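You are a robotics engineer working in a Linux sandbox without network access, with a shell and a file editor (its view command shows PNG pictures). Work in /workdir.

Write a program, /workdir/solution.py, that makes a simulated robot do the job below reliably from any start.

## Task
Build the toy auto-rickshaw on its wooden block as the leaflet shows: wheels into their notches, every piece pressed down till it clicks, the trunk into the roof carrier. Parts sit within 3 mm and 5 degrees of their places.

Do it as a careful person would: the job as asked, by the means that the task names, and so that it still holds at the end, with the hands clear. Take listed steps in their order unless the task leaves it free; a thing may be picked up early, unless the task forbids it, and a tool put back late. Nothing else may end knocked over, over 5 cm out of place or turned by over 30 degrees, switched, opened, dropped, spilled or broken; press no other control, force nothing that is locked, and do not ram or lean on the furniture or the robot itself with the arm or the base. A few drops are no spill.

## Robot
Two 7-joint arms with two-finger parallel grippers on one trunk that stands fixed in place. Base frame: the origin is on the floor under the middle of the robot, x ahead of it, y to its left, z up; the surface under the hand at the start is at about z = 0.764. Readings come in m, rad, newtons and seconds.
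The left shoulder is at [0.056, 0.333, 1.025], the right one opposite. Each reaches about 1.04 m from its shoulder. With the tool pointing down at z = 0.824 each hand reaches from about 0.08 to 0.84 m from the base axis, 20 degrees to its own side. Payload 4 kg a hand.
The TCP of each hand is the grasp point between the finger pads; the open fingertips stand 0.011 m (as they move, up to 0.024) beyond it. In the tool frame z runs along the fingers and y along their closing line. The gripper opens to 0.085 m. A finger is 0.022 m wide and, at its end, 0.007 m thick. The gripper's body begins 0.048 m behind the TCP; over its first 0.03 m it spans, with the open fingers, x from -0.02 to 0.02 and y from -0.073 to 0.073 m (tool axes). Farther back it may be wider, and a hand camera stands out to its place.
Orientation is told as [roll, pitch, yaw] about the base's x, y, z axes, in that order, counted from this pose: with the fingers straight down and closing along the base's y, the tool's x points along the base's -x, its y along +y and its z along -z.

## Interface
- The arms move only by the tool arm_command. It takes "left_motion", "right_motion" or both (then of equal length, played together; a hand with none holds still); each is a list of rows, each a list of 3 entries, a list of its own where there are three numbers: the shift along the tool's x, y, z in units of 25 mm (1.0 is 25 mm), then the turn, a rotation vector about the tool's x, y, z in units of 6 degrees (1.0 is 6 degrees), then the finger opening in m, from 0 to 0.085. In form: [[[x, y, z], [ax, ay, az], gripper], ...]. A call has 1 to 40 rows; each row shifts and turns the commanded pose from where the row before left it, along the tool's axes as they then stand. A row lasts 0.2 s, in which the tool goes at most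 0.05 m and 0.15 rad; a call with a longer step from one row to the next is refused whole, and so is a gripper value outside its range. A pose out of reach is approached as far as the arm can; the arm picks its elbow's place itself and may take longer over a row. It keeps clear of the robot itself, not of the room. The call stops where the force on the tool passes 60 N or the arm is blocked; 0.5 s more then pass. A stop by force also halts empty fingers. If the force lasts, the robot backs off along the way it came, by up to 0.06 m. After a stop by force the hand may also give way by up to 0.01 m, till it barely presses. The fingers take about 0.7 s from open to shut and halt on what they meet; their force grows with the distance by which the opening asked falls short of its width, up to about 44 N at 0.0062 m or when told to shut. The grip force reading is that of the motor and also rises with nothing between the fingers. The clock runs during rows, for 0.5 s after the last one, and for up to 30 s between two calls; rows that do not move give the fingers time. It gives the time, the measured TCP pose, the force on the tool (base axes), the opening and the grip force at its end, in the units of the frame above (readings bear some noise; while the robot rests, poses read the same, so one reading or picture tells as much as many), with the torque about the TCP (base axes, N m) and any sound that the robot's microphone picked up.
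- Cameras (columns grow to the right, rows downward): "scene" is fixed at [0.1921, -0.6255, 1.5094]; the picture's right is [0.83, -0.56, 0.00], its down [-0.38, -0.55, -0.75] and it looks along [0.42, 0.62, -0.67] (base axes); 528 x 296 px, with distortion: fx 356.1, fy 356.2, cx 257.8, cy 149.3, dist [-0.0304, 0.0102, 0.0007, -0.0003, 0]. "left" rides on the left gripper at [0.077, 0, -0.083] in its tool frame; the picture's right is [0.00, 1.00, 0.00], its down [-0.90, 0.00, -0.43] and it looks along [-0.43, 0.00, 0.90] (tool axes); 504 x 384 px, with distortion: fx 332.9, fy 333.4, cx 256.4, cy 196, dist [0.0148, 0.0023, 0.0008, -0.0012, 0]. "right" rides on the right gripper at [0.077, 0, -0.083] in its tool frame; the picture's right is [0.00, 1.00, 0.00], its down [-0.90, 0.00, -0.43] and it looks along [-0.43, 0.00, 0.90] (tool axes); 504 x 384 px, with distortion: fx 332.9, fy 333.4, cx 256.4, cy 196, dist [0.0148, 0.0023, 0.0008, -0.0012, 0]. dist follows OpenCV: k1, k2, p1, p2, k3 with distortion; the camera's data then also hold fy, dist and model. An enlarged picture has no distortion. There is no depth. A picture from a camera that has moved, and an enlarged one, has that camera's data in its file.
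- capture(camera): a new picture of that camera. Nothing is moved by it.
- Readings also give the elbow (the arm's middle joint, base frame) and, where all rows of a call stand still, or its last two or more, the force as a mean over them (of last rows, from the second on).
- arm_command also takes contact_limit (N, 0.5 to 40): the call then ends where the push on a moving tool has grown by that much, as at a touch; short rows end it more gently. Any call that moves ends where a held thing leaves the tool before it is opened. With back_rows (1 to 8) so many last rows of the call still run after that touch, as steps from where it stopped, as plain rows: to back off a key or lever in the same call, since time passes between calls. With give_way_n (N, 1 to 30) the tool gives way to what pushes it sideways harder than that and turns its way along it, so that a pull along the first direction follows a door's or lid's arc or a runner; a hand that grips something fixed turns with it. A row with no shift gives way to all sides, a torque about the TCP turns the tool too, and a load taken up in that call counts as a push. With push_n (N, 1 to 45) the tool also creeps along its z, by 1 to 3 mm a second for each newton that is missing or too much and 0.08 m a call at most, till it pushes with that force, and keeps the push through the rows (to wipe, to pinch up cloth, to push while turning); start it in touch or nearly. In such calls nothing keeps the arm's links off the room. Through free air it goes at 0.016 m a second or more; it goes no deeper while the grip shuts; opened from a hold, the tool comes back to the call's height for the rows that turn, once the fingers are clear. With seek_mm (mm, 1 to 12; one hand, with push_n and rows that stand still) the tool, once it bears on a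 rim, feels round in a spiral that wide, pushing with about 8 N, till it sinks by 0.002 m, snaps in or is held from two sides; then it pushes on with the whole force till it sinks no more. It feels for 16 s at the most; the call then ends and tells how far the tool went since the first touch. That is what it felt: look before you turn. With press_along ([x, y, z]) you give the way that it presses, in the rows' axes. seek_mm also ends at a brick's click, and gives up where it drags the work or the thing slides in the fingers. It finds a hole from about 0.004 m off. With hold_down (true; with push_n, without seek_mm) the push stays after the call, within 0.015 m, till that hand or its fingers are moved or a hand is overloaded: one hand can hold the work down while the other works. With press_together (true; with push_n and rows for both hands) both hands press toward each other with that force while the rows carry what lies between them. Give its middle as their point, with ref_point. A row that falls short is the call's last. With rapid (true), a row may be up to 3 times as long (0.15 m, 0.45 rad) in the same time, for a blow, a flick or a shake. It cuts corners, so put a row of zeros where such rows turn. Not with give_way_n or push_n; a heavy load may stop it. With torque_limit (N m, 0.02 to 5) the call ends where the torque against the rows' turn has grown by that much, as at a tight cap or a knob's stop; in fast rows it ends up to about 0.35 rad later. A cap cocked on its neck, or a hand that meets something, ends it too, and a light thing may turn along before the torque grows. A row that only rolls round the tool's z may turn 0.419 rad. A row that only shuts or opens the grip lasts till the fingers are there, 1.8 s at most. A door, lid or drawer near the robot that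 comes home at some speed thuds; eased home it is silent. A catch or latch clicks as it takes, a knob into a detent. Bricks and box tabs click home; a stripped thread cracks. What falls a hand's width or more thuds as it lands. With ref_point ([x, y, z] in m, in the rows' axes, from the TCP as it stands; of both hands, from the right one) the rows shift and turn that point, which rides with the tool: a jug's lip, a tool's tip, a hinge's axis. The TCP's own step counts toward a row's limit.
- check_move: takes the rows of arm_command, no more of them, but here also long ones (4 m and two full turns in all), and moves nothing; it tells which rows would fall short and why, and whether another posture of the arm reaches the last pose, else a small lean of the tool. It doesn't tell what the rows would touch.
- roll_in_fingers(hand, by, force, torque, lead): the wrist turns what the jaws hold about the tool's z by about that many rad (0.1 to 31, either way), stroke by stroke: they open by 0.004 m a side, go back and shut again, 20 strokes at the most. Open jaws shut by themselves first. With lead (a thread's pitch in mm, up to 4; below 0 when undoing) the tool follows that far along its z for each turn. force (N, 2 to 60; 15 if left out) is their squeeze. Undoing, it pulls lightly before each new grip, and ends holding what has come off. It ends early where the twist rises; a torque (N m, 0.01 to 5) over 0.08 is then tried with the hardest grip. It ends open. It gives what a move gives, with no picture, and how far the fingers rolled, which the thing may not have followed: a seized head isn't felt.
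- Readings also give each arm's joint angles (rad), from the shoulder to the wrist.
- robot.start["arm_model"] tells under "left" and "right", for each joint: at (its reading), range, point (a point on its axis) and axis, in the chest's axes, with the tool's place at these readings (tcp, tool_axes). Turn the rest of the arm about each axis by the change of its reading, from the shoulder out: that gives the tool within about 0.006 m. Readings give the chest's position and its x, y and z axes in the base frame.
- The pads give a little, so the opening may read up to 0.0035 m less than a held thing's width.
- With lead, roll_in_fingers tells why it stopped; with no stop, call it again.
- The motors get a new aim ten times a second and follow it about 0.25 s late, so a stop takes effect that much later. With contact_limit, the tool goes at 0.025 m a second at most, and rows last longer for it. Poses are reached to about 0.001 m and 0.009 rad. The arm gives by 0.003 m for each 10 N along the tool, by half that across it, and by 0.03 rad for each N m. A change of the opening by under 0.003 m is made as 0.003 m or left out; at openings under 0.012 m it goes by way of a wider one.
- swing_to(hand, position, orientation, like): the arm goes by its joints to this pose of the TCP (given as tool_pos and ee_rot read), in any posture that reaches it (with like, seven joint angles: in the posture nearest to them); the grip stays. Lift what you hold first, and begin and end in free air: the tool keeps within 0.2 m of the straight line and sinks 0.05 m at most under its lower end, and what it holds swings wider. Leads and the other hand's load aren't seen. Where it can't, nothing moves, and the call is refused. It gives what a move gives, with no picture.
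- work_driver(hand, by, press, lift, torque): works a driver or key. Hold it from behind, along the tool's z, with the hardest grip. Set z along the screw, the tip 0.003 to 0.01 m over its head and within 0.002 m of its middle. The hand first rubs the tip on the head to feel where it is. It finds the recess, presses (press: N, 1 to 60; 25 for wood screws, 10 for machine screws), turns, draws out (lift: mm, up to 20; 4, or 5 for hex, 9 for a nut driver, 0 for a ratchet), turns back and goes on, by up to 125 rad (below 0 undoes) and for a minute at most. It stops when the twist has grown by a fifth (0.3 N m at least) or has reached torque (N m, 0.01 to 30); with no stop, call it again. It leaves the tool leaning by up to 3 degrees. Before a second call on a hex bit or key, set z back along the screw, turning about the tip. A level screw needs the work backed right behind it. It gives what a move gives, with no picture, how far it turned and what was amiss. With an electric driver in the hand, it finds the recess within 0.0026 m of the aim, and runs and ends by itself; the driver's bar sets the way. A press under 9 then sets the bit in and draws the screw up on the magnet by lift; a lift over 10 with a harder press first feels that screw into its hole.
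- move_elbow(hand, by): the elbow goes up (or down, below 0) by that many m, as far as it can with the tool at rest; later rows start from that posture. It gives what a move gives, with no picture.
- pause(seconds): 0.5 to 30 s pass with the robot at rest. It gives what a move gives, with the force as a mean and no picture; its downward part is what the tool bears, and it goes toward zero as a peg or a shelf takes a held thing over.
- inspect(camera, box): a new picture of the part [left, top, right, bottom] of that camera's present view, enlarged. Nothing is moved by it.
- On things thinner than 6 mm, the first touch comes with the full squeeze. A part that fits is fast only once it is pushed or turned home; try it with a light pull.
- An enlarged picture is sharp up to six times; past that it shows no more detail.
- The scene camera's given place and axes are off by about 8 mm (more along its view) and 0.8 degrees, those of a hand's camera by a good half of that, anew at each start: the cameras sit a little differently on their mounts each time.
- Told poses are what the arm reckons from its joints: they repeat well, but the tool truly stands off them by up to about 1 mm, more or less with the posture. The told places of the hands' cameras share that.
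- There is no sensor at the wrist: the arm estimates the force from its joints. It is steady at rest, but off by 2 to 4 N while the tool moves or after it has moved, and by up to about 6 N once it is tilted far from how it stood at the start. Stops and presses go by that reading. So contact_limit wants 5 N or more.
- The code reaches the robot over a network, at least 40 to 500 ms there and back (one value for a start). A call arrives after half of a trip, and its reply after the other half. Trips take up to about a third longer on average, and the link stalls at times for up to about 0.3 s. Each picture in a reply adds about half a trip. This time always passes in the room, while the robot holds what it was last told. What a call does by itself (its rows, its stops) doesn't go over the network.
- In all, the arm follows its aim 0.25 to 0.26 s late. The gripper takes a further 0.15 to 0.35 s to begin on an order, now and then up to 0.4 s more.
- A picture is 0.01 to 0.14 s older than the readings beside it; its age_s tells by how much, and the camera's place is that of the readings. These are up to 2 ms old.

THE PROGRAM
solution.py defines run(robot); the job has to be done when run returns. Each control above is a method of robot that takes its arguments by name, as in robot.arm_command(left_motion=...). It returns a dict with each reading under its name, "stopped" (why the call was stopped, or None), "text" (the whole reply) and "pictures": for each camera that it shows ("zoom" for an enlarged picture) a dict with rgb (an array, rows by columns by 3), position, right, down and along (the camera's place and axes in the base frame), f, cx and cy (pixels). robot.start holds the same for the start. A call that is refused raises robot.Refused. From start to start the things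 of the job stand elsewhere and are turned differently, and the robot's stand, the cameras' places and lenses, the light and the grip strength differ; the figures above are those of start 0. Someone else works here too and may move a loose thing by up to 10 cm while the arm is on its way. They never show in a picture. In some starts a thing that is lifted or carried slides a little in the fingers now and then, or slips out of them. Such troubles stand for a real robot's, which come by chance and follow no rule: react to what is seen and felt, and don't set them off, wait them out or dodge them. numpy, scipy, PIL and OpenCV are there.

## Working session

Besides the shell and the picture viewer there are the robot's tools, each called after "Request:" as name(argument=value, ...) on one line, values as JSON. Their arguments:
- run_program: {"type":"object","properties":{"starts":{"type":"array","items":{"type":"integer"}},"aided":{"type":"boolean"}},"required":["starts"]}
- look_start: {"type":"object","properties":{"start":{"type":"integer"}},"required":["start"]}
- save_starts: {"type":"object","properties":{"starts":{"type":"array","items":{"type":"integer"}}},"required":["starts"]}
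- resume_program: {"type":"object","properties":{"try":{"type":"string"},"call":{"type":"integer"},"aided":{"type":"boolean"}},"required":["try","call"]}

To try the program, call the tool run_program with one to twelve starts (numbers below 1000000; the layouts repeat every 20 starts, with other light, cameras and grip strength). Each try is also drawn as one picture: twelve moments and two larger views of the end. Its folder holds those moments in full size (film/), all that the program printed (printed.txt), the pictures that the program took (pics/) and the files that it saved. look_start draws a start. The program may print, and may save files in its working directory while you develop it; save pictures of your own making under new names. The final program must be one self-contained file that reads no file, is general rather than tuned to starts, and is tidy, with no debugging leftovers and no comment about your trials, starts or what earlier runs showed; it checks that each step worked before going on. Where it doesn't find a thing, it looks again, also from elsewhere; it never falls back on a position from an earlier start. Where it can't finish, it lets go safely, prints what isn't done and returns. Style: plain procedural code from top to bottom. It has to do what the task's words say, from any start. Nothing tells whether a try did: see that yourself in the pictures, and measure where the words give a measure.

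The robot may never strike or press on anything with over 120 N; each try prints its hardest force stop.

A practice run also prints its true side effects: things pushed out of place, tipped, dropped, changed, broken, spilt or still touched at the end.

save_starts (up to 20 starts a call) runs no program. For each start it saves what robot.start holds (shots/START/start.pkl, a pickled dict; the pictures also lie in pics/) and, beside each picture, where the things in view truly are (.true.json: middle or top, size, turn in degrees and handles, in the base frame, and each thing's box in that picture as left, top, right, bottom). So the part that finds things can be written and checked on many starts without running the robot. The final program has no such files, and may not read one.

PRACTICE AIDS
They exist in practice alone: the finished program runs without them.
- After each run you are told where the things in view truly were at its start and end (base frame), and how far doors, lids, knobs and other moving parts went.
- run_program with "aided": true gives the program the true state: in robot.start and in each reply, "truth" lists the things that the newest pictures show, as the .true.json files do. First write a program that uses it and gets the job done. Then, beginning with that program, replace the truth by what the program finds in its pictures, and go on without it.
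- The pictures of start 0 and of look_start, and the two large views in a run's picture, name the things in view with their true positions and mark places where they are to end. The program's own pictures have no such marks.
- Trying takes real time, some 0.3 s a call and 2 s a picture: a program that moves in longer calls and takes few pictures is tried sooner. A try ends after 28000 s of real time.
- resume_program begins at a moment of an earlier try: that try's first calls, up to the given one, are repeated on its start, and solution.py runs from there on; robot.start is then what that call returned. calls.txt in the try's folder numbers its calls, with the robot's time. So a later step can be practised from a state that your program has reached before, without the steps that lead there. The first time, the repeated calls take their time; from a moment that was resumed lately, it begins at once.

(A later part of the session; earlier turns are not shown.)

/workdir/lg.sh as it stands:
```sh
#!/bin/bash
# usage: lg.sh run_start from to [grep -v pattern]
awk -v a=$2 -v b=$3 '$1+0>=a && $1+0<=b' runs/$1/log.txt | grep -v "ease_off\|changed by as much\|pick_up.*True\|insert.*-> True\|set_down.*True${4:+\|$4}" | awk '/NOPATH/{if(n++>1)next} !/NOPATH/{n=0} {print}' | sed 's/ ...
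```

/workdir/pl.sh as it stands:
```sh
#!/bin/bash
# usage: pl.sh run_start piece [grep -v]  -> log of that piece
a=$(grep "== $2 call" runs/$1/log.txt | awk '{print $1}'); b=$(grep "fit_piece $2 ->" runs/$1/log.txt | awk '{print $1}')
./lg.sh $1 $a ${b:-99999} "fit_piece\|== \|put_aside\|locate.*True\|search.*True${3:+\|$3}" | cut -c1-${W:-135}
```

Request:
run_program(starts=[272,273,274,275,276,277,278,279,260,261,265,266])

```text
start 272: the program ran to its end; ended at 1766 s after 726 calls; force stops 0; side effects: none; picture: runs/029_start272/film.png
truly, at the start (base frame, m): rear axle middle [0.635, 0.071, 0.797], turned -90.0 degrees; front wheel middle [0.691, -0.028, 0.797], turned 4.0 degrees; toy trunk middle [0.535, -0.37, 0.793], turned -90.0 degrees; toy floor middle [0.44, 0.28, 0.798], turned -90.0 degrees; front mudguard middle [0.677, 0.142, 0.791], turned -170.0 degrees; toy headlamp middle [0.555, 0.189, 0.789], turned -90.0 degrees; passenger seat middle [0.555, 0.382, 0.804], turned -90.0 degrees; driver seat middle [0.555, 0.3, 0.788], turned -90.0 degrees; toy handlebar middle [0.555, 0.245, 0.806], turned -90.0 degrees; front cowl middle [0.729, -0.287, 0.777], turned 0.0 degrees; toy windscreen middle [0.615, -0.225, 0.796], turned -90.0 degrees; rear shell middle [0.615, -0.359, 0.821], turned -90.0 degrees; grille door middle [0.66, 0.36, 0.817], turned -90.0 degrees; grille door middle [0.62, 0.36, 0.817], turned -90.0 degrees; toy canopy middle [0.44, -0.273, 0.792], turned -90.0 degrees; roof carrier middle [0.687, -0.139, 0.783], turned 50.0 degrees
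truly, at the end (base frame, m): rear axle middle [0.491, 0.09, 0.8], turned -90.0 degrees; front wheel middle [0.491, -0.1, 0.8], turned 91.0 degrees; toy trunk middle [0.535, -0.37, 0.793], turned -90.0 degrees; toy floor middle [0.492, 0.04, 0.824], turned -90.0 degrees; front mudguard middle [0.491, -0.091, 0.82], turned -90.0 degrees; toy headlamp middle [0.492, -0.093, 0.85], turned -88.0 degrees; passenger seat middle [0.492, 0.083, 0.84], turned -90.0 degrees; driver seat middle [0.492, -0.002, 0.824], turned -90.0 degrees; toy handlebar middle [0.492, -0.025, 0.841], turned 90.0 degrees; front cowl middle [0.492, -0.041, 0.836], turned -90.0 degrees; toy windscreen middle [0.492, -0.041, 0.881], turned -90.0 degrees; rear shell middle [0.492, 0.097, 0.856], turned -90.0 degrees; grille door middle [0.661, 0.36, 0.817], turned -90.0 degrees; grille door middle [0.574, 0.022, 0.8], turned 99.0 degrees; toy canopy middle [0.44, -0.273, 0.792], turned -90.0 degrees; roof carrier middle [0.687, -0.139, 0.783], turned 50.0 degrees
Not fitted: right door, left door, canopy, roof carrier, trunk

start 273: the program ran to its end; ended at 928 s after 556 calls; force stops 0; side effects: none; picture: runs/029_start273/film.png
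truly, at the start (base frame, m): rear axle middle [0.735, 0.121, 0.797], turned -90.0 degrees; front wheel middle [0.679, 0.034, 0.797], turned -75.0 degrees; toy trunk middle [0.604, -0.375, 0.782], turned -173.0 degrees; toy floor middle [0.54, 0.33, 0.798], turned -90.0 degrees; front mudguard middle [0.735, 0.22, 0.794], turned -90.0 degrees; toy headlamp middle [0.655, 0.239, 0.789], turned -90.0 degrees; passenger seat middle [0.655, 0.432, 0.804], turned -90.0 degrees; driver seat middle [0.655, 0.35, 0.788], turned -90.0 degrees; toy handlebar middle [0.655, 0.295, 0.806], turned -90.0 degrees; front cowl middle [0.715, -0.225, 0.801], turned -90.0 degrees; toy windscreen middle [0.715, -0.175, 0.796], turned -90.0 degrees; rear shell middle [0.715, -0.309, 0.821], turned -90.0 degrees; grille door middle [0.76, 0.41, 0.817], turned -90.0 degrees; grille door middle [0.72, 0.41, 0.817], turned -90.0 degrees; toy canopy middle [0.54, -0.223, 0.792], turned -90.0 degrees; roof carrier middle [0.715, -0.075, 0.783], turned -90.0 degrees
truly, at the end (base frame, m): rear axle middle [0.591, 0.14, 0.8], turned -90.0 degrees; front wheel middle [0.591, -0.05, 0.8], turned -90.0 degrees; toy trunk middle [0.59, 0.12, 0.934], turned -90.0 degrees; toy floor middle [0.591, 0.09, 0.824], turned -90.0 degrees; front mudguard middle [0.591, -0.041, 0.82], turned -90.0 degrees; toy headlamp middle [0.591, -0.043, 0.85], turned -90.0 degrees; passenger seat middle [0.591, 0.133, 0.84], turned -90.0 degrees; driver seat middle [0.591, 0.048, 0.824], turned -90.0 degrees; toy handlebar middle [0.591, 0.025, 0.841], turned -90.0 degrees; front cowl middle [0.591, 0.009, 0.836], turned -90.0 degrees; toy windscreen middle [0.591, 0.009, 0.881], turned -90.0 degrees; rear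 shell middle [0.591, 0.147, 0.856], turned -90.0 degrees; grille door middle [0.639, 0.063, 0.852], turned 90.0 degrees; grille door middle [0.543, 0.063, 0.852], turned -90.0 degrees; toy canopy middle [0.591, 0.088, 0.917], turned -90.0 degrees; roof carrier middle [0.591, 0.12, 0.92], turned -90.0 degrees
The rickshaw is built.

start 274: the program ran to its end; ended at 1519 s after 727 calls; force stops 0; side effects: none; picture: runs/029_start274/film.png
truly, at the start (base frame, m): rear axle middle [0.735, 0.071, 0.797], turned -90.0 degrees; front wheel middle [0.485, -0.047, 0.797], turned -176.0 degrees; toy trunk middle [0.635, -0.37, 0.793], turned -90.0 degrees; toy floor middle [0.54, 0.28, 0.798], turned -90.0 degrees; front mudguard middle [0.735, 0.17, 0.794], turned -90.0 degrees; toy headlamp middle [0.655, 0.189, 0.789], turned -90.0 degrees; passenger seat middle [0.655, 0.382, 0.804], turned -90.0 degrees; driver seat middle [0.656, 0.445, 0.78], turned 88.0 degrees; toy handlebar middle [0.655, 0.245, 0.806], turned -90.0 degrees; front cowl middle [0.715, -0.275, 0.801], turned -90.0 degrees; toy windscreen middle [0.715, -0.225, 0.796], turned -90.0 degrees; rear shell middle [0.715, -0.359, 0.821], turned -90.0 degrees; grille door middle [0.76, 0.36, 0.817], turned -90.0 degrees; grille door middle [0.72, 0.36, 0.817], turned -90.0 degrees; toy canopy middle [0.54, -0.273, 0.792], turned -90.0 degrees; roof carrier middle [0.777, -0.108, 0.783], turned -35.0 degrees
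truly, at the end (base frame, m): rear axle middle [0.592, 0.09, 0.8], turned -91.0 degrees; front wheel middle [0.59, -0.1, 0.8], turned 89.0 degrees; toy trunk middle [0.592, 0.07, 0.934], turned -90.0 degrees; toy floor middle [0.592, 0.04, 0.824], turned -91.0 degrees; front mudguard middle [0.59, -0.091, 0.82], turned -91.0 degrees; toy headlamp middle [0.59, -0.094, 0.85], turned -90.0 degrees; passenger seat middle [0.592, 0.083, 0.84], turned -91.0 degrees; driver seat middle [0.591, -0.002, 0.824], turned -91.0 degrees; toy handlebar middle [0.591, -0.025, 0.841], turned 89.0 degrees; front cowl middle [0.591, -0.042, 0.836], turned -91.0 degrees; toy windscreen middle [0.591, -0.042, 0.881], turned -91.0 degrees; rear shell middle [0.592, 0.096, 0.856], turned -91.0 degrees; grille door middle [0.639, 0.012, 0.852], turned -91.0 degrees; grille door middle [0.543, 0.013, 0.852], turned 89.0 degrees; toy canopy middle [0.592, 0.037, 0.917], turned -90.0 degrees; roof carrier middle [0.592, 0.07, 0.92], turned -91.0 degrees
The rickshaw is built.

start 275: the program ran to its end; ended at 1273 s after 681 calls; force stops 0; side effects: none; picture: runs/029_start275/film.png
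truly, at the start (base frame, m): rear axle middle [0.685, -0.029, 0.797], turned -90.0 degrees; front wheel middle [0.637, -0.118, 0.797], turned 8.0 degrees; toy trunk middle [0.581, -0.32, 0.793], turned 89.0 degrees; toy floor middle [0.49, 0.18, 0.798], turned -90.0 degrees; front mudguard middle [0.434, 0.008, 0.789], turned 136.0 degrees; toy headlamp middle [0.605, 0.089, 0.789], turned -90.0 degrees; passenger seat middle [0.605, 0.282, 0.804], turned -90.0 degrees; driver seat middle [0.521, 0.342, 0.781], turned 72.0 degrees; toy handlebar middle [0.605, 0.145, 0.806], turned -90.0 degrees; front cowl middle [0.775, -0.361, 0.776], turned 0.0 degrees; toy windscreen middle [0.665, -0.325, 0.796], turned -90.0 degrees; rear shell middle [0.665, -0.459, 0.821], turned -90.0 degrees; grille door middle [0.71, 0.26, 0.817], turned -90.0 degrees; grille door middle [0.67, 0.26, 0.817], turned -90.0 degrees; toy canopy middle [0.49, -0.373, 0.792], turned -90.0 degrees; roof carrier middle [0.665, -0.225, 0.783], turned -90.0 degrees
truly, at the end (base frame, m): rear axle middle [0.542, -0.009, 0.8], turned 89.0 degrees; front wheel middle [0.54, -0.2, 0.8], turned -90.0 degrees; toy trunk middle [0.542, -0.029, 0.933], turned -89.0 degrees; toy floor middle [0.541, -0.06, 0.824], turned -90.0 degrees; front mudguard middle [0.541, -0.191, 0.82], turned -90.0 degrees; toy headlamp middle [0.541, -0.193, 0.85], turned -90.0 degrees; passenger seat middle [0.542, -0.017, 0.84], turned -90.0 degrees; driver seat middle [0.541, -0.102, 0.824], turned -90.0 degrees; toy handlebar middle [0.541, -0.125, 0.841], turned 89.0 degrees; front cowl middle [0.541, -0.141, 0.836], turned -90.0 degrees; toy windscreen middle [0.541, -0.141, 0.881], turned -90.0 degrees; rear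 shell middle [0.542, -0.003, 0.856], turned -90.0 degrees; grille door middle [0.589, -0.087, 0.852], turned -90.0 degrees; grille door middle [0.493, -0.086, 0.852], turned -91.0 degrees; toy canopy middle [0.542, -0.062, 0.917], turned -90.0 degrees; roof carrier middle [0.542, -0.03, 0.92], turned 91.0 degrees
The rickshaw is built.

start 276: the program ran to its end; ended at 1120 s after 598 calls; force stops 0; side effects: none; picture: runs/029_start276/film.png
truly, at the start (base frame, m): rear axle middle [0.735, -0.079, 0.797], turned -90.0 degrees; front wheel middle [0.502, -0.203, 0.797], turned -128.0 degrees; toy trunk middle [0.635, -0.52, 0.793], turned -90.0 degrees; toy floor middle [0.54, 0.13, 0.798], turned -90.0 degrees; front mudguard middle [0.711, 0.006, 0.794], turned 89.0 degrees; toy headlamp middle [0.655, 0.039, 0.789], turned -90.0 degrees; passenger seat middle [0.655, 0.232, 0.804], turned -90.0 degrees; driver seat middle [0.748, 0.301, 0.778], turned 70.0 degrees; toy handlebar middle [0.655, 0.095, 0.806], turned -90.0 degrees; front cowl middle [0.715, -0.425, 0.801], turned -90.0 degrees; toy windscreen middle [0.715, -0.375, 0.796], turned -90.0 degrees; rear shell middle [0.715, -0.509, 0.821], turned -90.0 degrees; grille door middle [0.76, 0.21, 0.817], turned -90.0 degrees; grille door middle [0.72, 0.21, 0.817], turned -90.0 degrees; toy canopy middle [0.539, -0.354, 0.792], turned -3.0 degrees; roof carrier middle [0.789, -0.284, 0.783], turned -165.0 degrees
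truly, at the end (base frame, m): rear axle middle [0.592, -0.059, 0.8], turned -91.0 degrees; front wheel middle [0.59, -0.249, 0.8], turned -90.0 degrees; toy trunk middle [0.591, -0.079, 0.934], turned -90.0 degrees; toy floor middle [0.591, -0.109, 0.824], turned -90.0 degrees; front mudguard middle [0.59, -0.24, 0.82], turned -91.0 degrees; toy headlamp middle [0.59, -0.243, 0.85], turned -89.0 degrees; passenger seat middle [0.592, -0.066, 0.84], turned -90.0 degrees; driver seat middle [0.591, -0.151, 0.824], turned -90.0 degrees; toy handlebar middle [0.591, -0.174, 0.841], turned -90.0 degrees; front cowl middle [0.591, -0.191, 0.836], turned -91.0 degrees; toy windscreen middle [0.591, -0.191, 0.881], turned -91.0 degrees; rear shell middle [0.592, -0.053, 0.856], turned -90.0 degrees; grille door middle [0.639, -0.136, 0.852], turned -90.0 degrees; grille door middle [0.543, -0.136, 0.852], turned -91.0 degrees; toy canopy middle [0.591, -0.112, 0.917], turned -90.0 degrees; roof carrier middle [0.592, -0.079, 0.92], turned -90.0 degrees
The rickshaw is built.

start 277: the program ran to its end; ended at 1193 s after 587 calls; force stops 0; side effects: none; picture: runs/029_start277/film.png
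truly, at the start (base frame, m): rear axle middle [0.735, -0.029, 0.797], turned -90.0 degrees; front wheel middle [0.489, -0.113, 0.797], turned 20.0 degrees; toy trunk middle [0.562, -0.516, 0.784], turned 2.0 degrees; toy floor middle [0.54, 0.18, 0.798], turned -90.0 degrees; front mudguard middle [0.735, 0.07, 0.794], turned -90.0 degrees; toy headlamp middle [0.655, 0.089, 0.789], turned -90.0 degrees; passenger seat middle [0.655, 0.282, 0.804], turned -90.0 degrees; driver seat middle [0.655, 0.2, 0.788], turned -90.0 degrees; toy handlebar middle [0.655, 0.145, 0.806], turned -90.0 degrees; front cowl middle [0.715, -0.375, 0.801], turned -90.0 degrees; toy windscreen middle [0.715, -0.325, 0.796], turned -90.0 degrees; rear shell middle [0.715, -0.459, 0.821], turned -90.0 degrees; grille door middle [0.76, 0.26, 0.817], turned -90.0 degrees; grille door middle [0.72, 0.26, 0.817], turned -90.0 degrees; toy canopy middle [0.54, -0.373, 0.792], turned -90.0 degrees; roof carrier middle [0.766, -0.184, 0.783], turned -60.0 degrees
truly, at the end (base frame, m): rear axle middle [0.592, -0.009, 0.8], turned -90.0 degrees; front wheel middle [0.592, -0.2, 0.8], turned -90.0 degrees; toy trunk middle [0.593, -0.03, 0.933], turned 90.0 degrees; toy floor middle [0.592, -0.059, 0.824], turned -90.0 degrees; front mudguard middle [0.591, -0.19, 0.82], turned -90.0 degrees; toy headlamp middle [0.591, -0.193, 0.85], turned -89.0 degrees; passenger seat middle [0.592, -0.016, 0.84], turned -90.0 degrees; driver seat middle [0.592, -0.101, 0.824], turned 90.0 degrees; toy handlebar middle [0.591, -0.124, 0.841], turned -90.0 degrees; front cowl middle [0.591, -0.141, 0.836], turned -90.0 degrees; toy windscreen middle [0.591, -0.141, 0.881], turned -91.0 degrees;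 rear shell middle [0.592, -0.003, 0.856], turned -90.0 degrees; grille door middle [0.64, -0.087, 0.852], turned -90.0 degrees; grille door middle [0.544, -0.086, 0.852], turned -90.0 degrees; toy canopy middle [0.592, -0.062, 0.917], turned -90.0 degrees; roof carrier middle [0.592, -0.029, 0.92], turned -90.0 degrees
The rickshaw is built.

start 278: the program ran to its end; ended at 975 s after 586 calls; force stops 0; side effects: none; picture: runs/029_start278/film.png
truly, at the start (base frame, m): rear axle middle [0.685, 0.121, 0.797], turned -90.0 degrees; front wheel middle [0.463, 0.019, 0.797], turned 58.0 degrees; toy trunk middle [0.585, -0.32, 0.793], turned -90.0 degrees; toy floor middle [0.49, 0.33, 0.798], turned -90.0 degrees; front mudguard middle [0.741, 0.193, 0.791], turned -167.0 degrees; toy headlamp middle [0.605, 0.239, 0.789], turned -90.0 degrees; passenger seat middle [0.605, 0.432, 0.804], turned -90.0 degrees; driver seat middle [0.605, 0.35, 0.788], turned -90.0 degrees; toy handlebar middle [0.605, 0.295, 0.806], turned -90.0 degrees; front cowl middle [0.665, -0.225, 0.801], turned -90.0 degrees; toy windscreen middle [0.665, -0.175, 0.796], turned -90.0 degrees; rear shell middle [0.665, -0.309, 0.821], turned -90.0 degrees; grille door middle [0.71, 0.41, 0.817], turned -90.0 degrees; grille door middle [0.67, 0.41, 0.817], turned -90.0 degrees; toy canopy middle [0.49, -0.223, 0.792], turned -90.0 degrees; roof carrier middle [0.761, -0.14, 0.778], turned -90.0 degrees
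truly, at the end (base frame, m): rear axle middle [0.542, 0.14, 0.8], turned -90.0 degrees; front wheel middle [0.542, -0.05, 0.8], turned -90.0 degrees; toy trunk middle [0.541, 0.12, 0.933], turned -90.0 degrees; toy floor middle [0.542, 0.09, 0.824], turned -90.0 degrees; front mudguard middle [0.541, -0.041, 0.82], turned -90.0 degrees; toy headlamp middle [0.541, -0.043, 0.85], turned -90.0 degrees; passenger seat middle [0.542, 0.133, 0.84], turned -90.0 degrees; driver seat middle [0.542, 0.048, 0.824], turned -90.0 degrees; toy handlebar middle [0.542, 0.025, 0.841], turned -90.0 degrees; front cowl middle [0.541, 0.009, 0.836], turned -90.0 degrees; toy windscreen middle [0.541, 0.009, 0.881], turned 90.0 degrees; rear shell middle [0.542, 0.147, 0.856], turned -90.0 degrees; grille door middle [0.59, 0.063, 0.852], turned -90.0 degrees; grille door middle [0.494, 0.063, 0.852], turned 90.0 degrees; toy canopy middle [0.542, 0.088, 0.917], turned -90.0 degrees; roof carrier middle [0.542, 0.12, 0.92], turned -90.0 degrees
The rickshaw is built.

start 279: the program ran to its end; ended at 1167 s after 627 calls; force stops 0; side effects: none; picture: runs/029_start279/film.png
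truly, at the start (base frame, m): rear axle middle [0.685, 0.121, 0.797], turned -90.0 degrees; front wheel middle [0.738, 0.01, 0.797], turned -38.0 degrees; toy trunk middle [0.585, -0.32, 0.793], turned -90.0 degrees; toy floor middle [0.49, 0.33, 0.798], turned -90.0 degrees; front mudguard middle [0.685, 0.22, 0.794], turned -90.0 degrees; toy headlamp middle [0.605, 0.239, 0.789], turned -90.0 degrees; passenger seat middle [0.605, 0.432, 0.804], turned -90.0 degrees; driver seat middle [0.517, 0.5, 0.778], turned 81.0 degrees; toy handlebar middle [0.605, 0.295, 0.806], turned -90.0 degrees; front cowl middle [0.767, -0.216, 0.778], turned 0.0 degrees; toy windscreen middle [0.665, -0.175, 0.796], turned -90.0 degrees; rear shell middle [0.665, -0.309, 0.821], turned -90.0 degrees; grille door middle [0.71, 0.41, 0.817], turned -90.0 degrees; grille door middle [0.67, 0.41, 0.817], turned -90.0 degrees; toy canopy middle [0.49, -0.223, 0.792], turned -90.0 degrees; roof carrier middle [0.665, -0.075, 0.783], turned -90.0 degrees
truly, at the end (base frame, m): rear axle middle [0.542, 0.141, 0.8], turned -91.0 degrees; front wheel middle [0.539, -0.049, 0.8], turned -91.0 degrees; toy trunk middle [0.542, 0.12, 0.933], turned -91.0 degrees; toy floor middle [0.541, 0.09, 0.824], turned -91.0 degrees; front mudguard middle [0.539, -0.041, 0.82], turned -91.0 degrees; toy headlamp middle [0.539, -0.043, 0.85], turned -91.0 degrees; passenger seat middle [0.542, 0.133, 0.84], turned -91.0 degrees; driver seat middle [0.541, 0.048, 0.824], turned -90.0 degrees; toy handlebar middle [0.54, 0.025, 0.841], turned -91.0 degrees; front cowl middle [0.54, 0.009, 0.836], turned -91.0 degrees; toy windscreen middle [0.54, 0.009, 0.881], turned -91.0 degrees; rear shell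 middle [0.542, 0.147, 0.856], turned -91.0 degrees; grille door middle [0.589, 0.063, 0.852], turned 89.0 degrees; grille door middle [0.493, 0.064, 0.852], turned -91.0 degrees; toy canopy middle [0.541, 0.088, 0.917], turned -91.0 degrees; roof carrier middle [0.542, 0.12, 0.92], turned -91.0 degrees
The rickshaw is built.

start 260: the program ran to its end; ended at 1375 s after 624 calls; force stops 0; side effects: none; picture: runs/029_start260/film.png
truly, at the start (base frame, m): rear axle middle [0.685, 0.071, 0.797], turned -90.0 degrees; front wheel middle [0.624, -0.064, 0.797], turned -4.0 degrees; toy trunk middle [0.585, -0.37, 0.793], turned -90.0 degrees; toy floor middle [0.49, 0.28, 0.798], turned -90.0 degrees; front mudguard middle [0.402, 0.128, 0.783], turned 154.0 degrees; toy headlamp middle [0.605, 0.189, 0.789], turned -90.0 degrees; passenger seat middle [0.596, 0.456, 0.789], turned 85.0 degrees; driver seat middle [0.761, 0.44, 0.78], turned 49.0 degrees; toy handlebar middle [0.605, 0.245, 0.806], turned -90.0 degrees; front cowl middle [0.788, -0.264, 0.772], turned 14.0 degrees; toy windscreen middle [0.665, -0.225, 0.796], turned -90.0 degrees; rear shell middle [0.665, -0.359, 0.821], turned -90.0 degrees; grille door middle [0.71, 0.36, 0.817], turned -90.0 degrees; grille door middle [0.67, 0.36, 0.817], turned -90.0 degrees; toy canopy middle [0.49, -0.273, 0.792], turned -90.0 degrees; roof carrier middle [0.732, -0.109, 0.783], turned 156.0 degrees
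truly, at the end (base frame, m): rear axle middle [0.541, 0.089, 0.8], turned -90.0 degrees; front wheel middle [0.54, -0.101, 0.8], turned -89.0 degrees; toy trunk middle [0.54, 0.069, 0.933], turned 90.0 degrees; toy floor middle [0.541, 0.039, 0.824], turned -90.0 degrees; front mudguard middle [0.541, -0.092, 0.82], turned -90.0 degrees; toy headlamp middle [0.541, -0.094, 0.85], turned -89.0 degrees; passenger seat middle [0.541, 0.082, 0.84], turned -90.0 degrees; driver seat middle [0.541, -0.003, 0.824], turned -90.0 degrees; toy handlebar middle [0.541, -0.026, 0.841], turned 90.0 degrees; front cowl middle [0.541, -0.042, 0.836], turned -90.0 degrees; toy windscreen middle [0.541, -0.042, 0.881], turned -90.0 degrees; rear shell middle [0.541, 0.096, 0.856], turned -90.0 degrees; grille door middle [0.589, 0.012, 0.852], turned -90.0 degrees; grille door middle [0.493, 0.012, 0.852], turned -91.0 degrees; toy canopy middle [0.541, 0.037, 0.917], turned -90.0 degrees; roof carrier middle [0.541, 0.069, 0.92], turned -90.0 degrees
The rickshaw is built.

start 261: the program ran to its end; ended at 1240 s after 637 calls; force stops 0; side effects: none; picture: runs/029_start261/film.png
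truly, at the start (base frame, m): rear axle middle [0.848, -0.079, 0.789], turned -2.0 degrees; front wheel middle [0.49, -0.168, 0.797], turned 132.0 degrees; toy trunk middle [0.573, -0.517, 0.786], turned -142.0 degrees; toy floor middle [0.54, 0.18, 0.798], turned -90.0 degrees; front mudguard middle [0.71, 0.054, 0.794], turned 104.0 degrees; toy headlamp middle [0.655, 0.089, 0.789], turned -90.0 degrees; passenger seat middle [0.655, 0.282, 0.804], turned -90.0 degrees; driver seat middle [0.578, 0.348, 0.78], turned 90.0 degrees; toy handlebar middle [0.655, 0.145, 0.806], turned -90.0 degrees; front cowl middle [0.715, -0.375, 0.801], turned -90.0 degrees; toy windscreen middle [0.715, -0.325, 0.796], turned -90.0 degrees; rear shell middle [0.715, -0.459, 0.821], turned -90.0 degrees; grille door middle [0.76, 0.26, 0.817], turned -90.0 degrees; grille door middle [0.72, 0.26, 0.817], turned -90.0 degrees; toy canopy middle [0.54, -0.373, 0.792], turned -90.0 degrees; roof carrier middle [0.715, -0.225, 0.783], turned -90.0 degrees
truly, at the end (base frame, m): rear axle middle [0.592, -0.009, 0.8], turned -90.0 degrees; front wheel middle [0.592, -0.199, 0.8], turned -90.0 degrees; toy trunk middle [0.592, -0.028, 0.933], turned -90.0 degrees; toy floor middle [0.592, -0.059, 0.824], turned -90.0 degrees; front mudguard middle [0.591, -0.19, 0.82], turned -90.0 degrees; toy headlamp middle [0.591, -0.192, 0.85], turned -90.0 degrees; passenger seat middle [0.592, -0.016, 0.84], turned -90.0 degrees; driver seat middle [0.592, -0.101, 0.824], turned -90.0 degrees; toy handlebar middle [0.591, -0.124, 0.841], turned -90.0 degrees; front cowl middle [0.591, -0.14, 0.836], turned -90.0 degrees; toy windscreen middle [0.591, -0.14, 0.881], turned -90.0 degrees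; rear shell middle [0.592, -0.002, 0.856], turned -90.0 degrees; grille door middle [0.64, -0.086, 0.852], turned -90.0 degrees; grille door middle [0.544, -0.086, 0.852], turned 89.0 degrees; toy canopy middle [0.592, -0.061, 0.917], turned -90.0 degrees; roof carrier middle [0.592, -0.029, 0.92], turned 90.0 degrees
The rickshaw is built.

start 265: the program ran to its end; ended at 1103 s after 648 calls; force stops 0; side effects: none; picture: runs/029_start265/film.png
truly, at the start (base frame, m): rear axle middle [0.635, 0.121, 0.797], turned -90.0 degrees; front wheel middle [0.587, 0.011, 0.797], turned 44.0 degrees; toy trunk middle [0.535, -0.32, 0.793], turned -90.0 degrees; toy floor middle [0.44, 0.33, 0.798], turned -90.0 degrees; front mudguard middle [0.635, 0.22, 0.794], turned -90.0 degrees; toy headlamp middle [0.555, 0.239, 0.789], turned -90.0 degrees; passenger seat middle [0.726, 0.455, 0.789], turned 0.0 degrees; driver seat middle [0.555, 0.35, 0.788], turned -90.0 degrees; toy handlebar middle [0.555, 0.295, 0.806], turned -90.0 degrees; front cowl middle [0.738, -0.251, 0.772], turned -176.0 degrees; toy windscreen middle [0.615, -0.175, 0.796], turned -90.0 degrees; rear shell middle [0.615, -0.309, 0.821], turned -90.0 degrees; grille door middle [0.66, 0.41, 0.817], turned -90.0 degrees; grille door middle [0.62, 0.41, 0.817], turned -90.0 degrees; toy canopy middle [0.44, -0.223, 0.792], turned -90.0 degrees; roof carrier middle [0.682, -0.03, 0.782], turned 117.0 degrees
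truly, at the end (base frame, m): rear axle middle [0.489, 0.141, 0.8], turned -89.0 degrees; front wheel middle [0.49, -0.049, 0.8], turned 90.0 degrees; toy trunk middle [0.49, 0.121, 0.933], turned 90.0 degrees; toy floor middle [0.49, 0.091, 0.824], turned -90.0 degrees; front mudguard middle [0.49, -0.04, 0.82], turned -90.0 degrees; toy headlamp middle [0.49, -0.043, 0.85], turned -89.0 degrees; passenger seat middle [0.489, 0.134, 0.84], turned -89.0 degrees; driver seat middle [0.49, 0.049, 0.824], turned -90.0 degrees; toy handlebar middle [0.49, 0.026, 0.841], turned 90.0 degrees; front cowl middle [0.49, 0.009, 0.836], turned -89.0 degrees; toy windscreen middle [0.49, 0.009, 0.881], turned -90.0 degrees; rear shell middle [0.489, 0.147, 0.856], turned -90.0 degrees; grille door middle [0.538, 0.064, 0.852], turned 90.0 degrees; grille door middle [0.442, 0.064, 0.852], turned -90.0 degrees; toy canopy middle [0.49, 0.088, 0.917], turned -90.0 degrees; roof carrier middle [0.49, 0.121, 0.92], turned -90.0 degrees
The rickshaw is built.

start 266: the program ran to its end; ended at 1255 s after 648 calls; force stops 0; side effects: none; picture: runs/029_start266/film.png
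truly, at the start (base frame, m): rear axle middle [0.685, -0.029, 0.797], turned -90.0 degrees; front wheel middle [0.63, -0.114, 0.797], turned 44.0 degrees; toy trunk middle [0.568, -0.521, 0.782], turned -180.0 degrees; toy floor middle [0.49, 0.18, 0.798], turned -90.0 degrees; front mudguard middle [0.671, 0.049, 0.793], turned 165.0 degrees; toy headlamp middle [0.605, 0.089, 0.789], turned -90.0 degrees; passenger seat middle [0.605, 0.282, 0.804], turned -90.0 degrees; driver seat middle [0.653, 0.347, 0.78], turned 90.0 degrees; toy handlebar middle [0.605, 0.145, 0.806], turned -90.0 degrees; front cowl middle [0.77, -0.431, 0.777], turned 0.0 degrees; toy windscreen middle [0.665, -0.325, 0.796], turned -90.0 degrees; rear shell middle [0.665, -0.459, 0.821], turned -90.0 degrees; grille door middle [0.71, 0.26, 0.817], turned -90.0 degrees; grille door middle [0.67, 0.26, 0.817], turned -90.0 degrees; toy canopy middle [0.483, -0.386, 0.792], turned -15.0 degrees; roof carrier middle [0.621, -0.236, 0.783], turned -91.0 degrees
truly, at the end (base frame, m): rear axle middle [0.541, -0.009, 0.8], turned 90.0 degrees; front wheel middle [0.542, -0.199, 0.8], turned -90.0 degrees; toy trunk middle [0.541, -0.029, 0.933], turned -90.0 degrees; toy floor middle [0.541, -0.059, 0.824], turned -90.0 degrees; front mudguard middle [0.541, -0.19, 0.82], turned -90.0 degrees; toy headlamp middle [0.541, -0.193, 0.85], turned -90.0 degrees; passenger seat middle [0.541, -0.016, 0.84], turned -90.0 degrees; driver seat middle [0.541, -0.101, 0.824], turned -90.0 degrees; toy handlebar middle [0.541, -0.124, 0.841], turned 90.0 degrees; front cowl middle [0.541, -0.141, 0.836], turned -90.0 degrees; toy windscreen middle [0.541, -0.141, 0.881], turned -90.0 degrees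; rear shell middle [0.541, -0.003, 0.856], turned -90.0 degrees; grille door middle [0.589, -0.086, 0.852], turned -90.0 degrees; grille door middle [0.493, -0.086, 0.852], turned -90.0 degrees; toy canopy middle [0.541, -0.062, 0.917], turned -90.0 degrees; roof carrier middle [0.541, -0.029, 0.92], turned -90.0 degrees
The rickshaw is built.
```

```bash
cd /workdir; W=150 ./pl.sh 029_start272 "right door" | awk '!(/check_grip/ && !/\|.*\|/)' | head -90; tail -3 runs/029_start272/log.txt
```

```text
 946 PLAN right door <-354.9 130.3 -25.0|0 0 0.4> l w5 come17 go17 tilt 0>0 tip(-0 0 57) 1s
 960 track v185 0.67 (0 -2.8 0|-0.5 -0.1 -0.1)
 972 !  14 (left hand): the held thing left the tool
 972 insert right door -> False
 998 study right door v189.. False 0.0961 None
1016 study right door v192.. True 0.696 <-238.6 41.8 -22.0|-90.2 -0.2 146.0>
1016 PLAN right door <-238.6 41.8 -22.0|-90.2 -0.2 146.0> l w81 come85 go0 tilt 0>45 tip(42 1 40) HANDOVER <-26.0 -40.1 234.0|-45.0 0 -89.9> 5s
1033 track v195 0.61 (-0.4 -0.2 0.4|0 0.1 -1.1)
1047 !  21 (left hand): the held thing left the tool
1047 hold_out right door -> False
1149 study right door v199.. False 0.0813 None
1149 locate right door -> False
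1197 locate right door -> False
1270 study right door v217.. True 0.484 <-19.3 27.6 47.6|93.7 -8.6 -19.2>
1270 PLAN right door <-19.3 27.6 47.6|93.7 -8.6 -19.2> r w81 come85 go0 tilt 9>45 tip(33 1 40) lean4 HANDOVER <255.9 2.3 104.0|44.0 -10.5 -74.2> 9s
1295 track v220 0.47 (-1.5 -0.1 -0.1|-0.6 0.3 0.2)
1302 !  1 (right hand): the held thing left the tool
1302 set_opening {} at [-2.6 -17.3 47.5] F [-0.8 -0.4 -1.1] w0.0 
1306 pick_up right door -> False
1333 study right door v224.. False 0.307 None
1349 study right door v227.. True 0.556 <-24.0 113.0 -25.0|56.8 5.6 9.2>
1349 PLAN right door <-24.0 113.0 -25.0|56.8 5.6 9.2> NONE
1349 SHOVE None
1391 study right door v233.. True 0.748 <-355.4 169.4 -24.5|-0.4 0 -179.9>
1391 PLAN right door <-355.4 169.4 -24.5|-0.4 0 -179.9> NONE
1391 SHOVE None
1428 study right door v239.. True 0.738 <-355.4 169.3 -24.8|-0.4 0 -179.9>
1428 PLAN right door <-355.4 169.3 -24.8|-0.4 0 -179.9> NONE
1428 SHOVE None
1465 study right door v245.. True 0.744 <-355.4 169.3 -24.7|-0.5 0 -179.9>
1465 PLAN right door <-355.4 169.3 -24.7|-0.5 0 -179.9> NONE
1465 SHOVE None
1505 study right door v251.. True 0.734 <-355.4 169.2 -24.9|0.3 0 0.1>
1505 PLAN right door <-355.4 169.2 -24.9|0.3 0 0.1> NONE
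1505 SHOVE None
1542 study right door v257.. True 0.753 <-355.2 169.2 -24.5|-0.4 0 -179.9>
1542 PLAN right door <-355.2 169.2 -24.5|-0.4 0 -179.9> NONE
1542 SHOVE None
1580 study right door v263.. True 0.762 <-355.4 169.0 -24.5|0.3 0 0.1>
1580 PLAN right door <-355.4 169.0 -24.5|0.3 0 0.1> NONE
1580 SHOVE None
1616 study right door v269.. True 0.744 <-355.3 168.8 -24.6|-0.1 0 -179.9>
1616 PLAN right door <-355.3 168.8 -24.6|-0.1 0 -179.9> NONE
1616 SHOVE None
1651 study right door v275.. True 0.755 <-355.2 168.8 -24.4|0.2 0 0.1>
1651 PLAN right door <-355.2 168.8 -24.4|0.2 0 0.1> NONE
1651 SHOVE None
1688 study right door v281.. False 0.195 None
1707 study right door v284.. True 0.575 <-23.9 112.8 -25.7|56.7 5.9 9.3>
1707 PLAN right door <-23.9 112.8 -25.7|56.7 5.9 9.3> NONE
1707 SHOVE None
1745 study right door v290.. True 0.743 <-355.2 168.9 -24.7|0.3 0 0.1>
1745 PLAN right door <-355.2 168.9 -24.7|0.3 0 0.1> NONE
1745 SHOVE None
1745 END fitted 11 calls 724 pics 293 real 2292
1745  SHOVE None
1745 fit_piece right door -> False
1745 END fitted 11 calls 724 pics 293 real 2292
```

View /workdir/runs/029_start272/film.png

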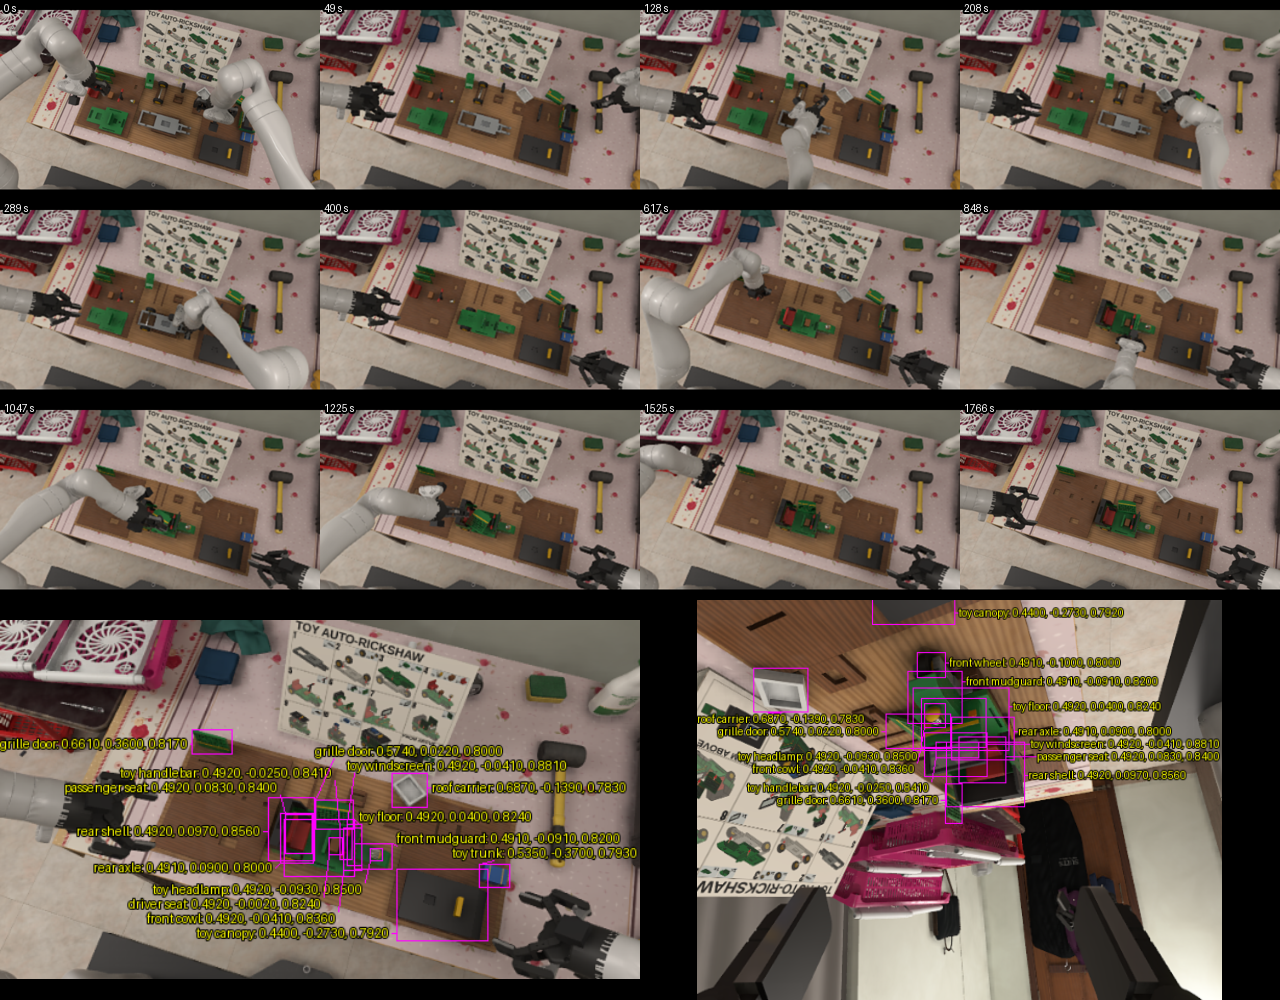

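```bash
cd /workdir && for d in runs/02[6789]_start*; do [ -f $d/log.txt ] || continue; awk -v d=${d#runs/} '/==/{p=$3" "$4} /PLAN/{k=($0~/HANDOVER/)?"H":($0~/STOP/)?"S":"P"; t=$1} /held thing left/{s=s" | "p" "k" +"($1-t)"s r"$3} END{if(s) print d s}' $d/log.txt; done | sed 's/ call//g' | cut -c1-220; ls -d runs/02[6789]_start* | wc -l; cat src/i_find.py
```

```text
026_start156 | driver seat S +25s rstopped
026_start220 | rear axle P +31s rstopped
026_start225 | trunk P +18s rstopped
026_start229 | handlebar P +19s rstopped | right door P +19s rstopped | roof carrier P +23s rstopped
026_start230 | rear axle P +18s rstopped | mudguard P +15s rstopped
027_start227 | rear axle P +29s rstopped
027_start229 | left door P +16s rstopped
027_start232 | floor P +24s rstopped
027_start233 | canopy P +22s rstopped
027_start237 | rear shell P +23s rstopped | rear shell P +19s rstopped
028_start246 | floor P +23s rstopped | handlebar P +18s rstopped | cowl S +20s rstopped
028_start248 | front wheel S +23s rstopped
029_start272 | right door P +26s rstopped | right door H +31s rstopped | right door H +32s rstopped
029_start275 | canopy P +18s rstopped
029_start279 | mudguard P +15s rstopped
48
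# ---------------------------------------------------------------- finding the pieces

def judge(job, name, T, views):
    """How well the views bear out the piece at this pose, from 0 to about 1, by its edges and colours."""
    shape, blockers = job["shapes"][name], known_things(job, [name])
    total = weight = 0.0
    for view in views:
        share, count = edge_agreement(shape, T, view, blockers)
        if not count:
            continue
        eye = carry(inverse(T), view["T"][:3, 3])
        probes, paints, signs = colour_probes(shape, eye, visible_edges(shape, eye), 80)
        seen = in_sight(view, carry(T, probes), blockers)
        if min((seen & (signs > 0)).sum(), (seen & (signs < 0)).sum()) < 8:
            continue
        evidence = colour_evidence(job, view, project(view, carry(T, probes))[0], paints)
        contrast = (evidence[seen & (signs > 0)].mean() - evidence[seen & (signs < 0)].mean()) / 2
        total += seen.mean() * (0.6 * share + 0.4 * contrast)
        weight += seen.mean()
    return total / max(weight, 0.6)


def score_of(fit):
    return fit[0]


def misplaced_paint(job, name, T, views):
    """How much of the piece at this pose shows the wrong one of its vivid colours; this tells front from back."""
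    shape, wrong = job["shapes"][name], []
    vivid = np.intersect1d(shape["colours"], [COLOURS.index(colour) for colour in ("green", "red", "yellow")])
    for view in views:
        points, paints, _ = visible_skin(shape, carry(inverse(T), view["T"][:3, 3]), 400)
        seen = in_sight(view, carry(T, points), known_things(job, [name]))
        if seen.any() and len(vivid):
            pixels = project(view, carry(T, points[seen]))[0]
            rival = colour_evidence(job, view, pixels, vivid[:, None]).max(0)
            wrong.append(np.maximum(0, rival - np.maximum(0, colour_evidence(job, view, pixels, paints[seen]))).mean())
    return np.mean(wrong) if wrong else 0


def ground_height(job, points):
    """The height of table or board under the points."""
    shape, T = job["shapes"]["board"], job["poses"]["board"]
    local = carry(inverse(T), points)
    height = np.full(len(points), TABLE_TOP * MM)
    for corners in shape["outlines"]:
        over = ((local[:, :2] > corners.min(0)[:2]) & (local[:, :2] < corners.max(0)[:2])).all(1)
        height[over] = np.maximum(height[over], corners[:, 2].max())
    return height + T[2, 3]


def hover_height(job, name, T):
    """How far the piece at this pose floats over the ground; below 0 it sinks into it."""
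    points = carry(T, job["shapes"][name]["probes"])
    return (points[:, 2] - ground_height(job, points)).min()


def colour_spots(job, name, views):
    """Places where the views show about as much of the piece's colours as it has, the likeliest first."""
    shape, board = job["shapes"][name], job["poses"]["board"]
    pitch, half = 4 * MM, 160
    paints, counts = np.unique(shape["skin"]["colour"], return_counts=True)
    paints, counts = paints[counts > 0.03 * counts.sum()], counts[counts > 0.03 * counts.sum()]
    expected = counts * shape["skin"]["area"] / 4 / pitch ** 2
    steps = np.arange(-int(shape["reach"] / pitch) - 5, int(shape["reach"] / pitch) + 6) * pitch
    radius = np.hypot(steps, steps[:, None]) / (shape["reach"] + pitch)
    disc, ring = (radius < 1) * (1 - 0.5 * radius ** 2), (radius >= 1) & (radius < radius[0].min())
    centre = carry(board, np.array([0, 45, TABLE_TOP + 25]) * MM)
    total, weight = 0, 0.3
    for view in views:
        above = from_above(view, centre, pitch, half)
        cover = cv2.filter2D(above["valid"].astype(np.float32), -1, disc / disc.sum()) ** 4
        above["valid"] &= sample(ground_of(job, view, [name]), above["pixels"]) < 2
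        maps = np.clip(2 * colour_maps(job, view, above, paints), 0, 1)
        found = np.array([cv2.filter2D(m, -1, disc) for m in maps]) / expected[:, None, None]
        merit = np.average(np.tanh(1.5 * found), 0, counts ** 0.3)
        merit -= 1.5 * cv2.filter2D(maps.max(0), -1, ring / ring.sum())
        total, weight = total + cover * merit, weight + cover
    local = carry(inverse(board), above["ground"])[..., :2]
    beyond = np.linalg.norm(local - np.clip(local, *job["shapes"]["board"]["bounds"][:, :2]), axis=2)
    merit = total / weight - 2 * beyond
    peaks = (merit >= cv2.dilate(merit, np.ones((11, 11)))) & (merit > 0.1)
    return above["ground"][peaks][np.argsort(-merit[peaks])]


def views_of(job, name, centre, views):
    """The three views that show most of the room that the piece would take up at the centre."""
    points = centre + sphere_points(40) * job["shapes"][name]["reach"] * [0.8, 0.8, 0.1] + EZ * 0.01
    shares = np.array([in_sight(view, points, known_things(job, [name])).mean() for view in views])
    return [views[k] for k in np.argsort(-shares)[:3] if shares[k] > max(0.3, shares.max() - 0.25)]


@functools.cache
def all_turns(name):
    """Orientations some 15 degrees apart; of those that look alike only one is kept."""
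    tips = rotation([turn_between(down, -EZ) for down in np.r_[sphere_points(150), np.eye(3), -np.eye(3)]])
    turns = (about(EZ, np.arange(0, 360, 15))[:, None] @ tips).reshape(-1, 3, 3)
    likeness = np.einsum("nij,tji->nt", turns, np.array(KIT[name]["twins"])[:, :3, :3])
    return turns[likeness[:, 0] > likeness.max(1) - 0.02]


def alike(name, A, B):
    """The angle between two poses of a piece, apart from turns that leave it the same."""
    return min(angle_between(A @ twin, B) for twin in KIT[name]["twins"])


def scan_together(job, name, centre, views, turns, pitch, reach):
    """For each turn, the pose on which the views agree and its merit; the ground settles what they leave open."""
    shape = job["shapes"][name]
    resting = ground_height(job, centre[None]) - ((shape["hull"] - shape["middle"]) @ turns[:, 2].T).min(0)
    scans = [scan(job, KIT[name]["model"], view, centre, turns, pitch, reach) for view in views]
    middles = np.array([poses[:, :3, 3] + turns @ shape["middle"] for poses, _ in scans])
    sights = unit(middles - np.array([view["T"][:3, 3] for view in views])[:, None])
    across = np.eye(3) - sights[..., :, None] * sights[..., None, :]
    pull = (across @ middles[..., None]).sum(0) + 0.02 * resting[:, None, None] * EZ[:, None]
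    middle = np.linalg.solve(across.sum(0) + np.diag([0, 0, 0.02]), pull)[..., 0]
    discord = np.linalg.norm(across @ (middle - middles)[..., None], axis=(2, 3)).mean(0)
    poses = scans[0][0]
    poses[:, :3, 3] = middle - turns @ shape["middle"]
    return poses, np.mean([merit for _, merit in scans], 0) - 0.02 * discord / pitch


SMALL_TURNS = rotation(np.radians(3.5) * np.array([step for step in itertools.product(range(-3, 4), repeat=3)
                                                    if np.linalg.norm(step) < 3.1]))


def squared(shape, T):
    """The pose tipped about the shape's middle till the axis that is nearest to upright stands upright."""
    up = T[2, :3]
    axis = np.sign(up) * np.eye(3)[np.abs(up).argmax()]
    return T @ nudged(np.eye(4), np.r_[0, 0, 0, turn_between(axis, up)], shape["middle"])


def settle(job, name, T, views, pitch):
    """Refines a rough pose of a resting piece; gives its score (lower where it floats or sinks in) and the pose."""
    shape = job["shapes"][name]
    near, merit = scan_together(job, name, carry(T, shape["middle"]), views, SMALL_TURNS @ T[:3, :3], pitch, 6)
    T = refine_pose(shape, near[merit.argmax()], views, known_things(job, [name]), (3, 2.5, 2, 1.5, 1, 1, 1, 1),
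                    np.diag([0, 0, 0.3 / MM ** 2, 0, 0, 0]))
    height = hover_height(job, name, T)
    gap = clearance(shape, T, known_things(job, [name, "board", "leaflet"]), 0.05)
    sinking = 9 if distance_between(T, job["poses"]["board"] @ KIT[name]["pocket"]) < 0.006 else 2.5
    unlikely = max(0, min(height, gap) / MM - 3) + 2 * max(0, -height / MM - sinking) + 5 * max(0, -gap / MM - 2)
    return judge(job, name, T, views) - misplaced_paint(job, name, T, views) + 0.015 * T[2, 2] - 0.01 * unlikely, T


def fit_anywise(job, name, centre, views, tries=6):
    """The score and the likeliest pose of the piece near the centre, in any orientation.

    The best find is also tried standing square on the ground, and back to front."""
    shape, turns = job["shapes"][name], all_turns(name)
    pitch = np.clip(shape["reach"] / 16, 1.2 * MM, 5 * MM)
    poses, merit = scan_together(job, name, centre, views, turns, pitch, 7 if len(turns) > 500 else 18)
    tried = []
    for T in poses[np.argsort(-merit)[:200]]:
        if len(tried) < tries and all(alike(name, T, U) >= 20 for U in tried):
            tried.append(T)
    best = max((settle(job, name, T, views, pitch / 2) for T in tried), key=score_of)
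    best = max(best, settle(job, name, squared(shape, best[1]), views, pitch / 2), key=score_of)
    reverse = nudged(np.eye(4), np.r_[0, 0, 0, EZ * np.pi], shape["middle"])
    return max(best, settle(job, name, best[1] @ reverse, views, pitch / 2), key=score_of)
```

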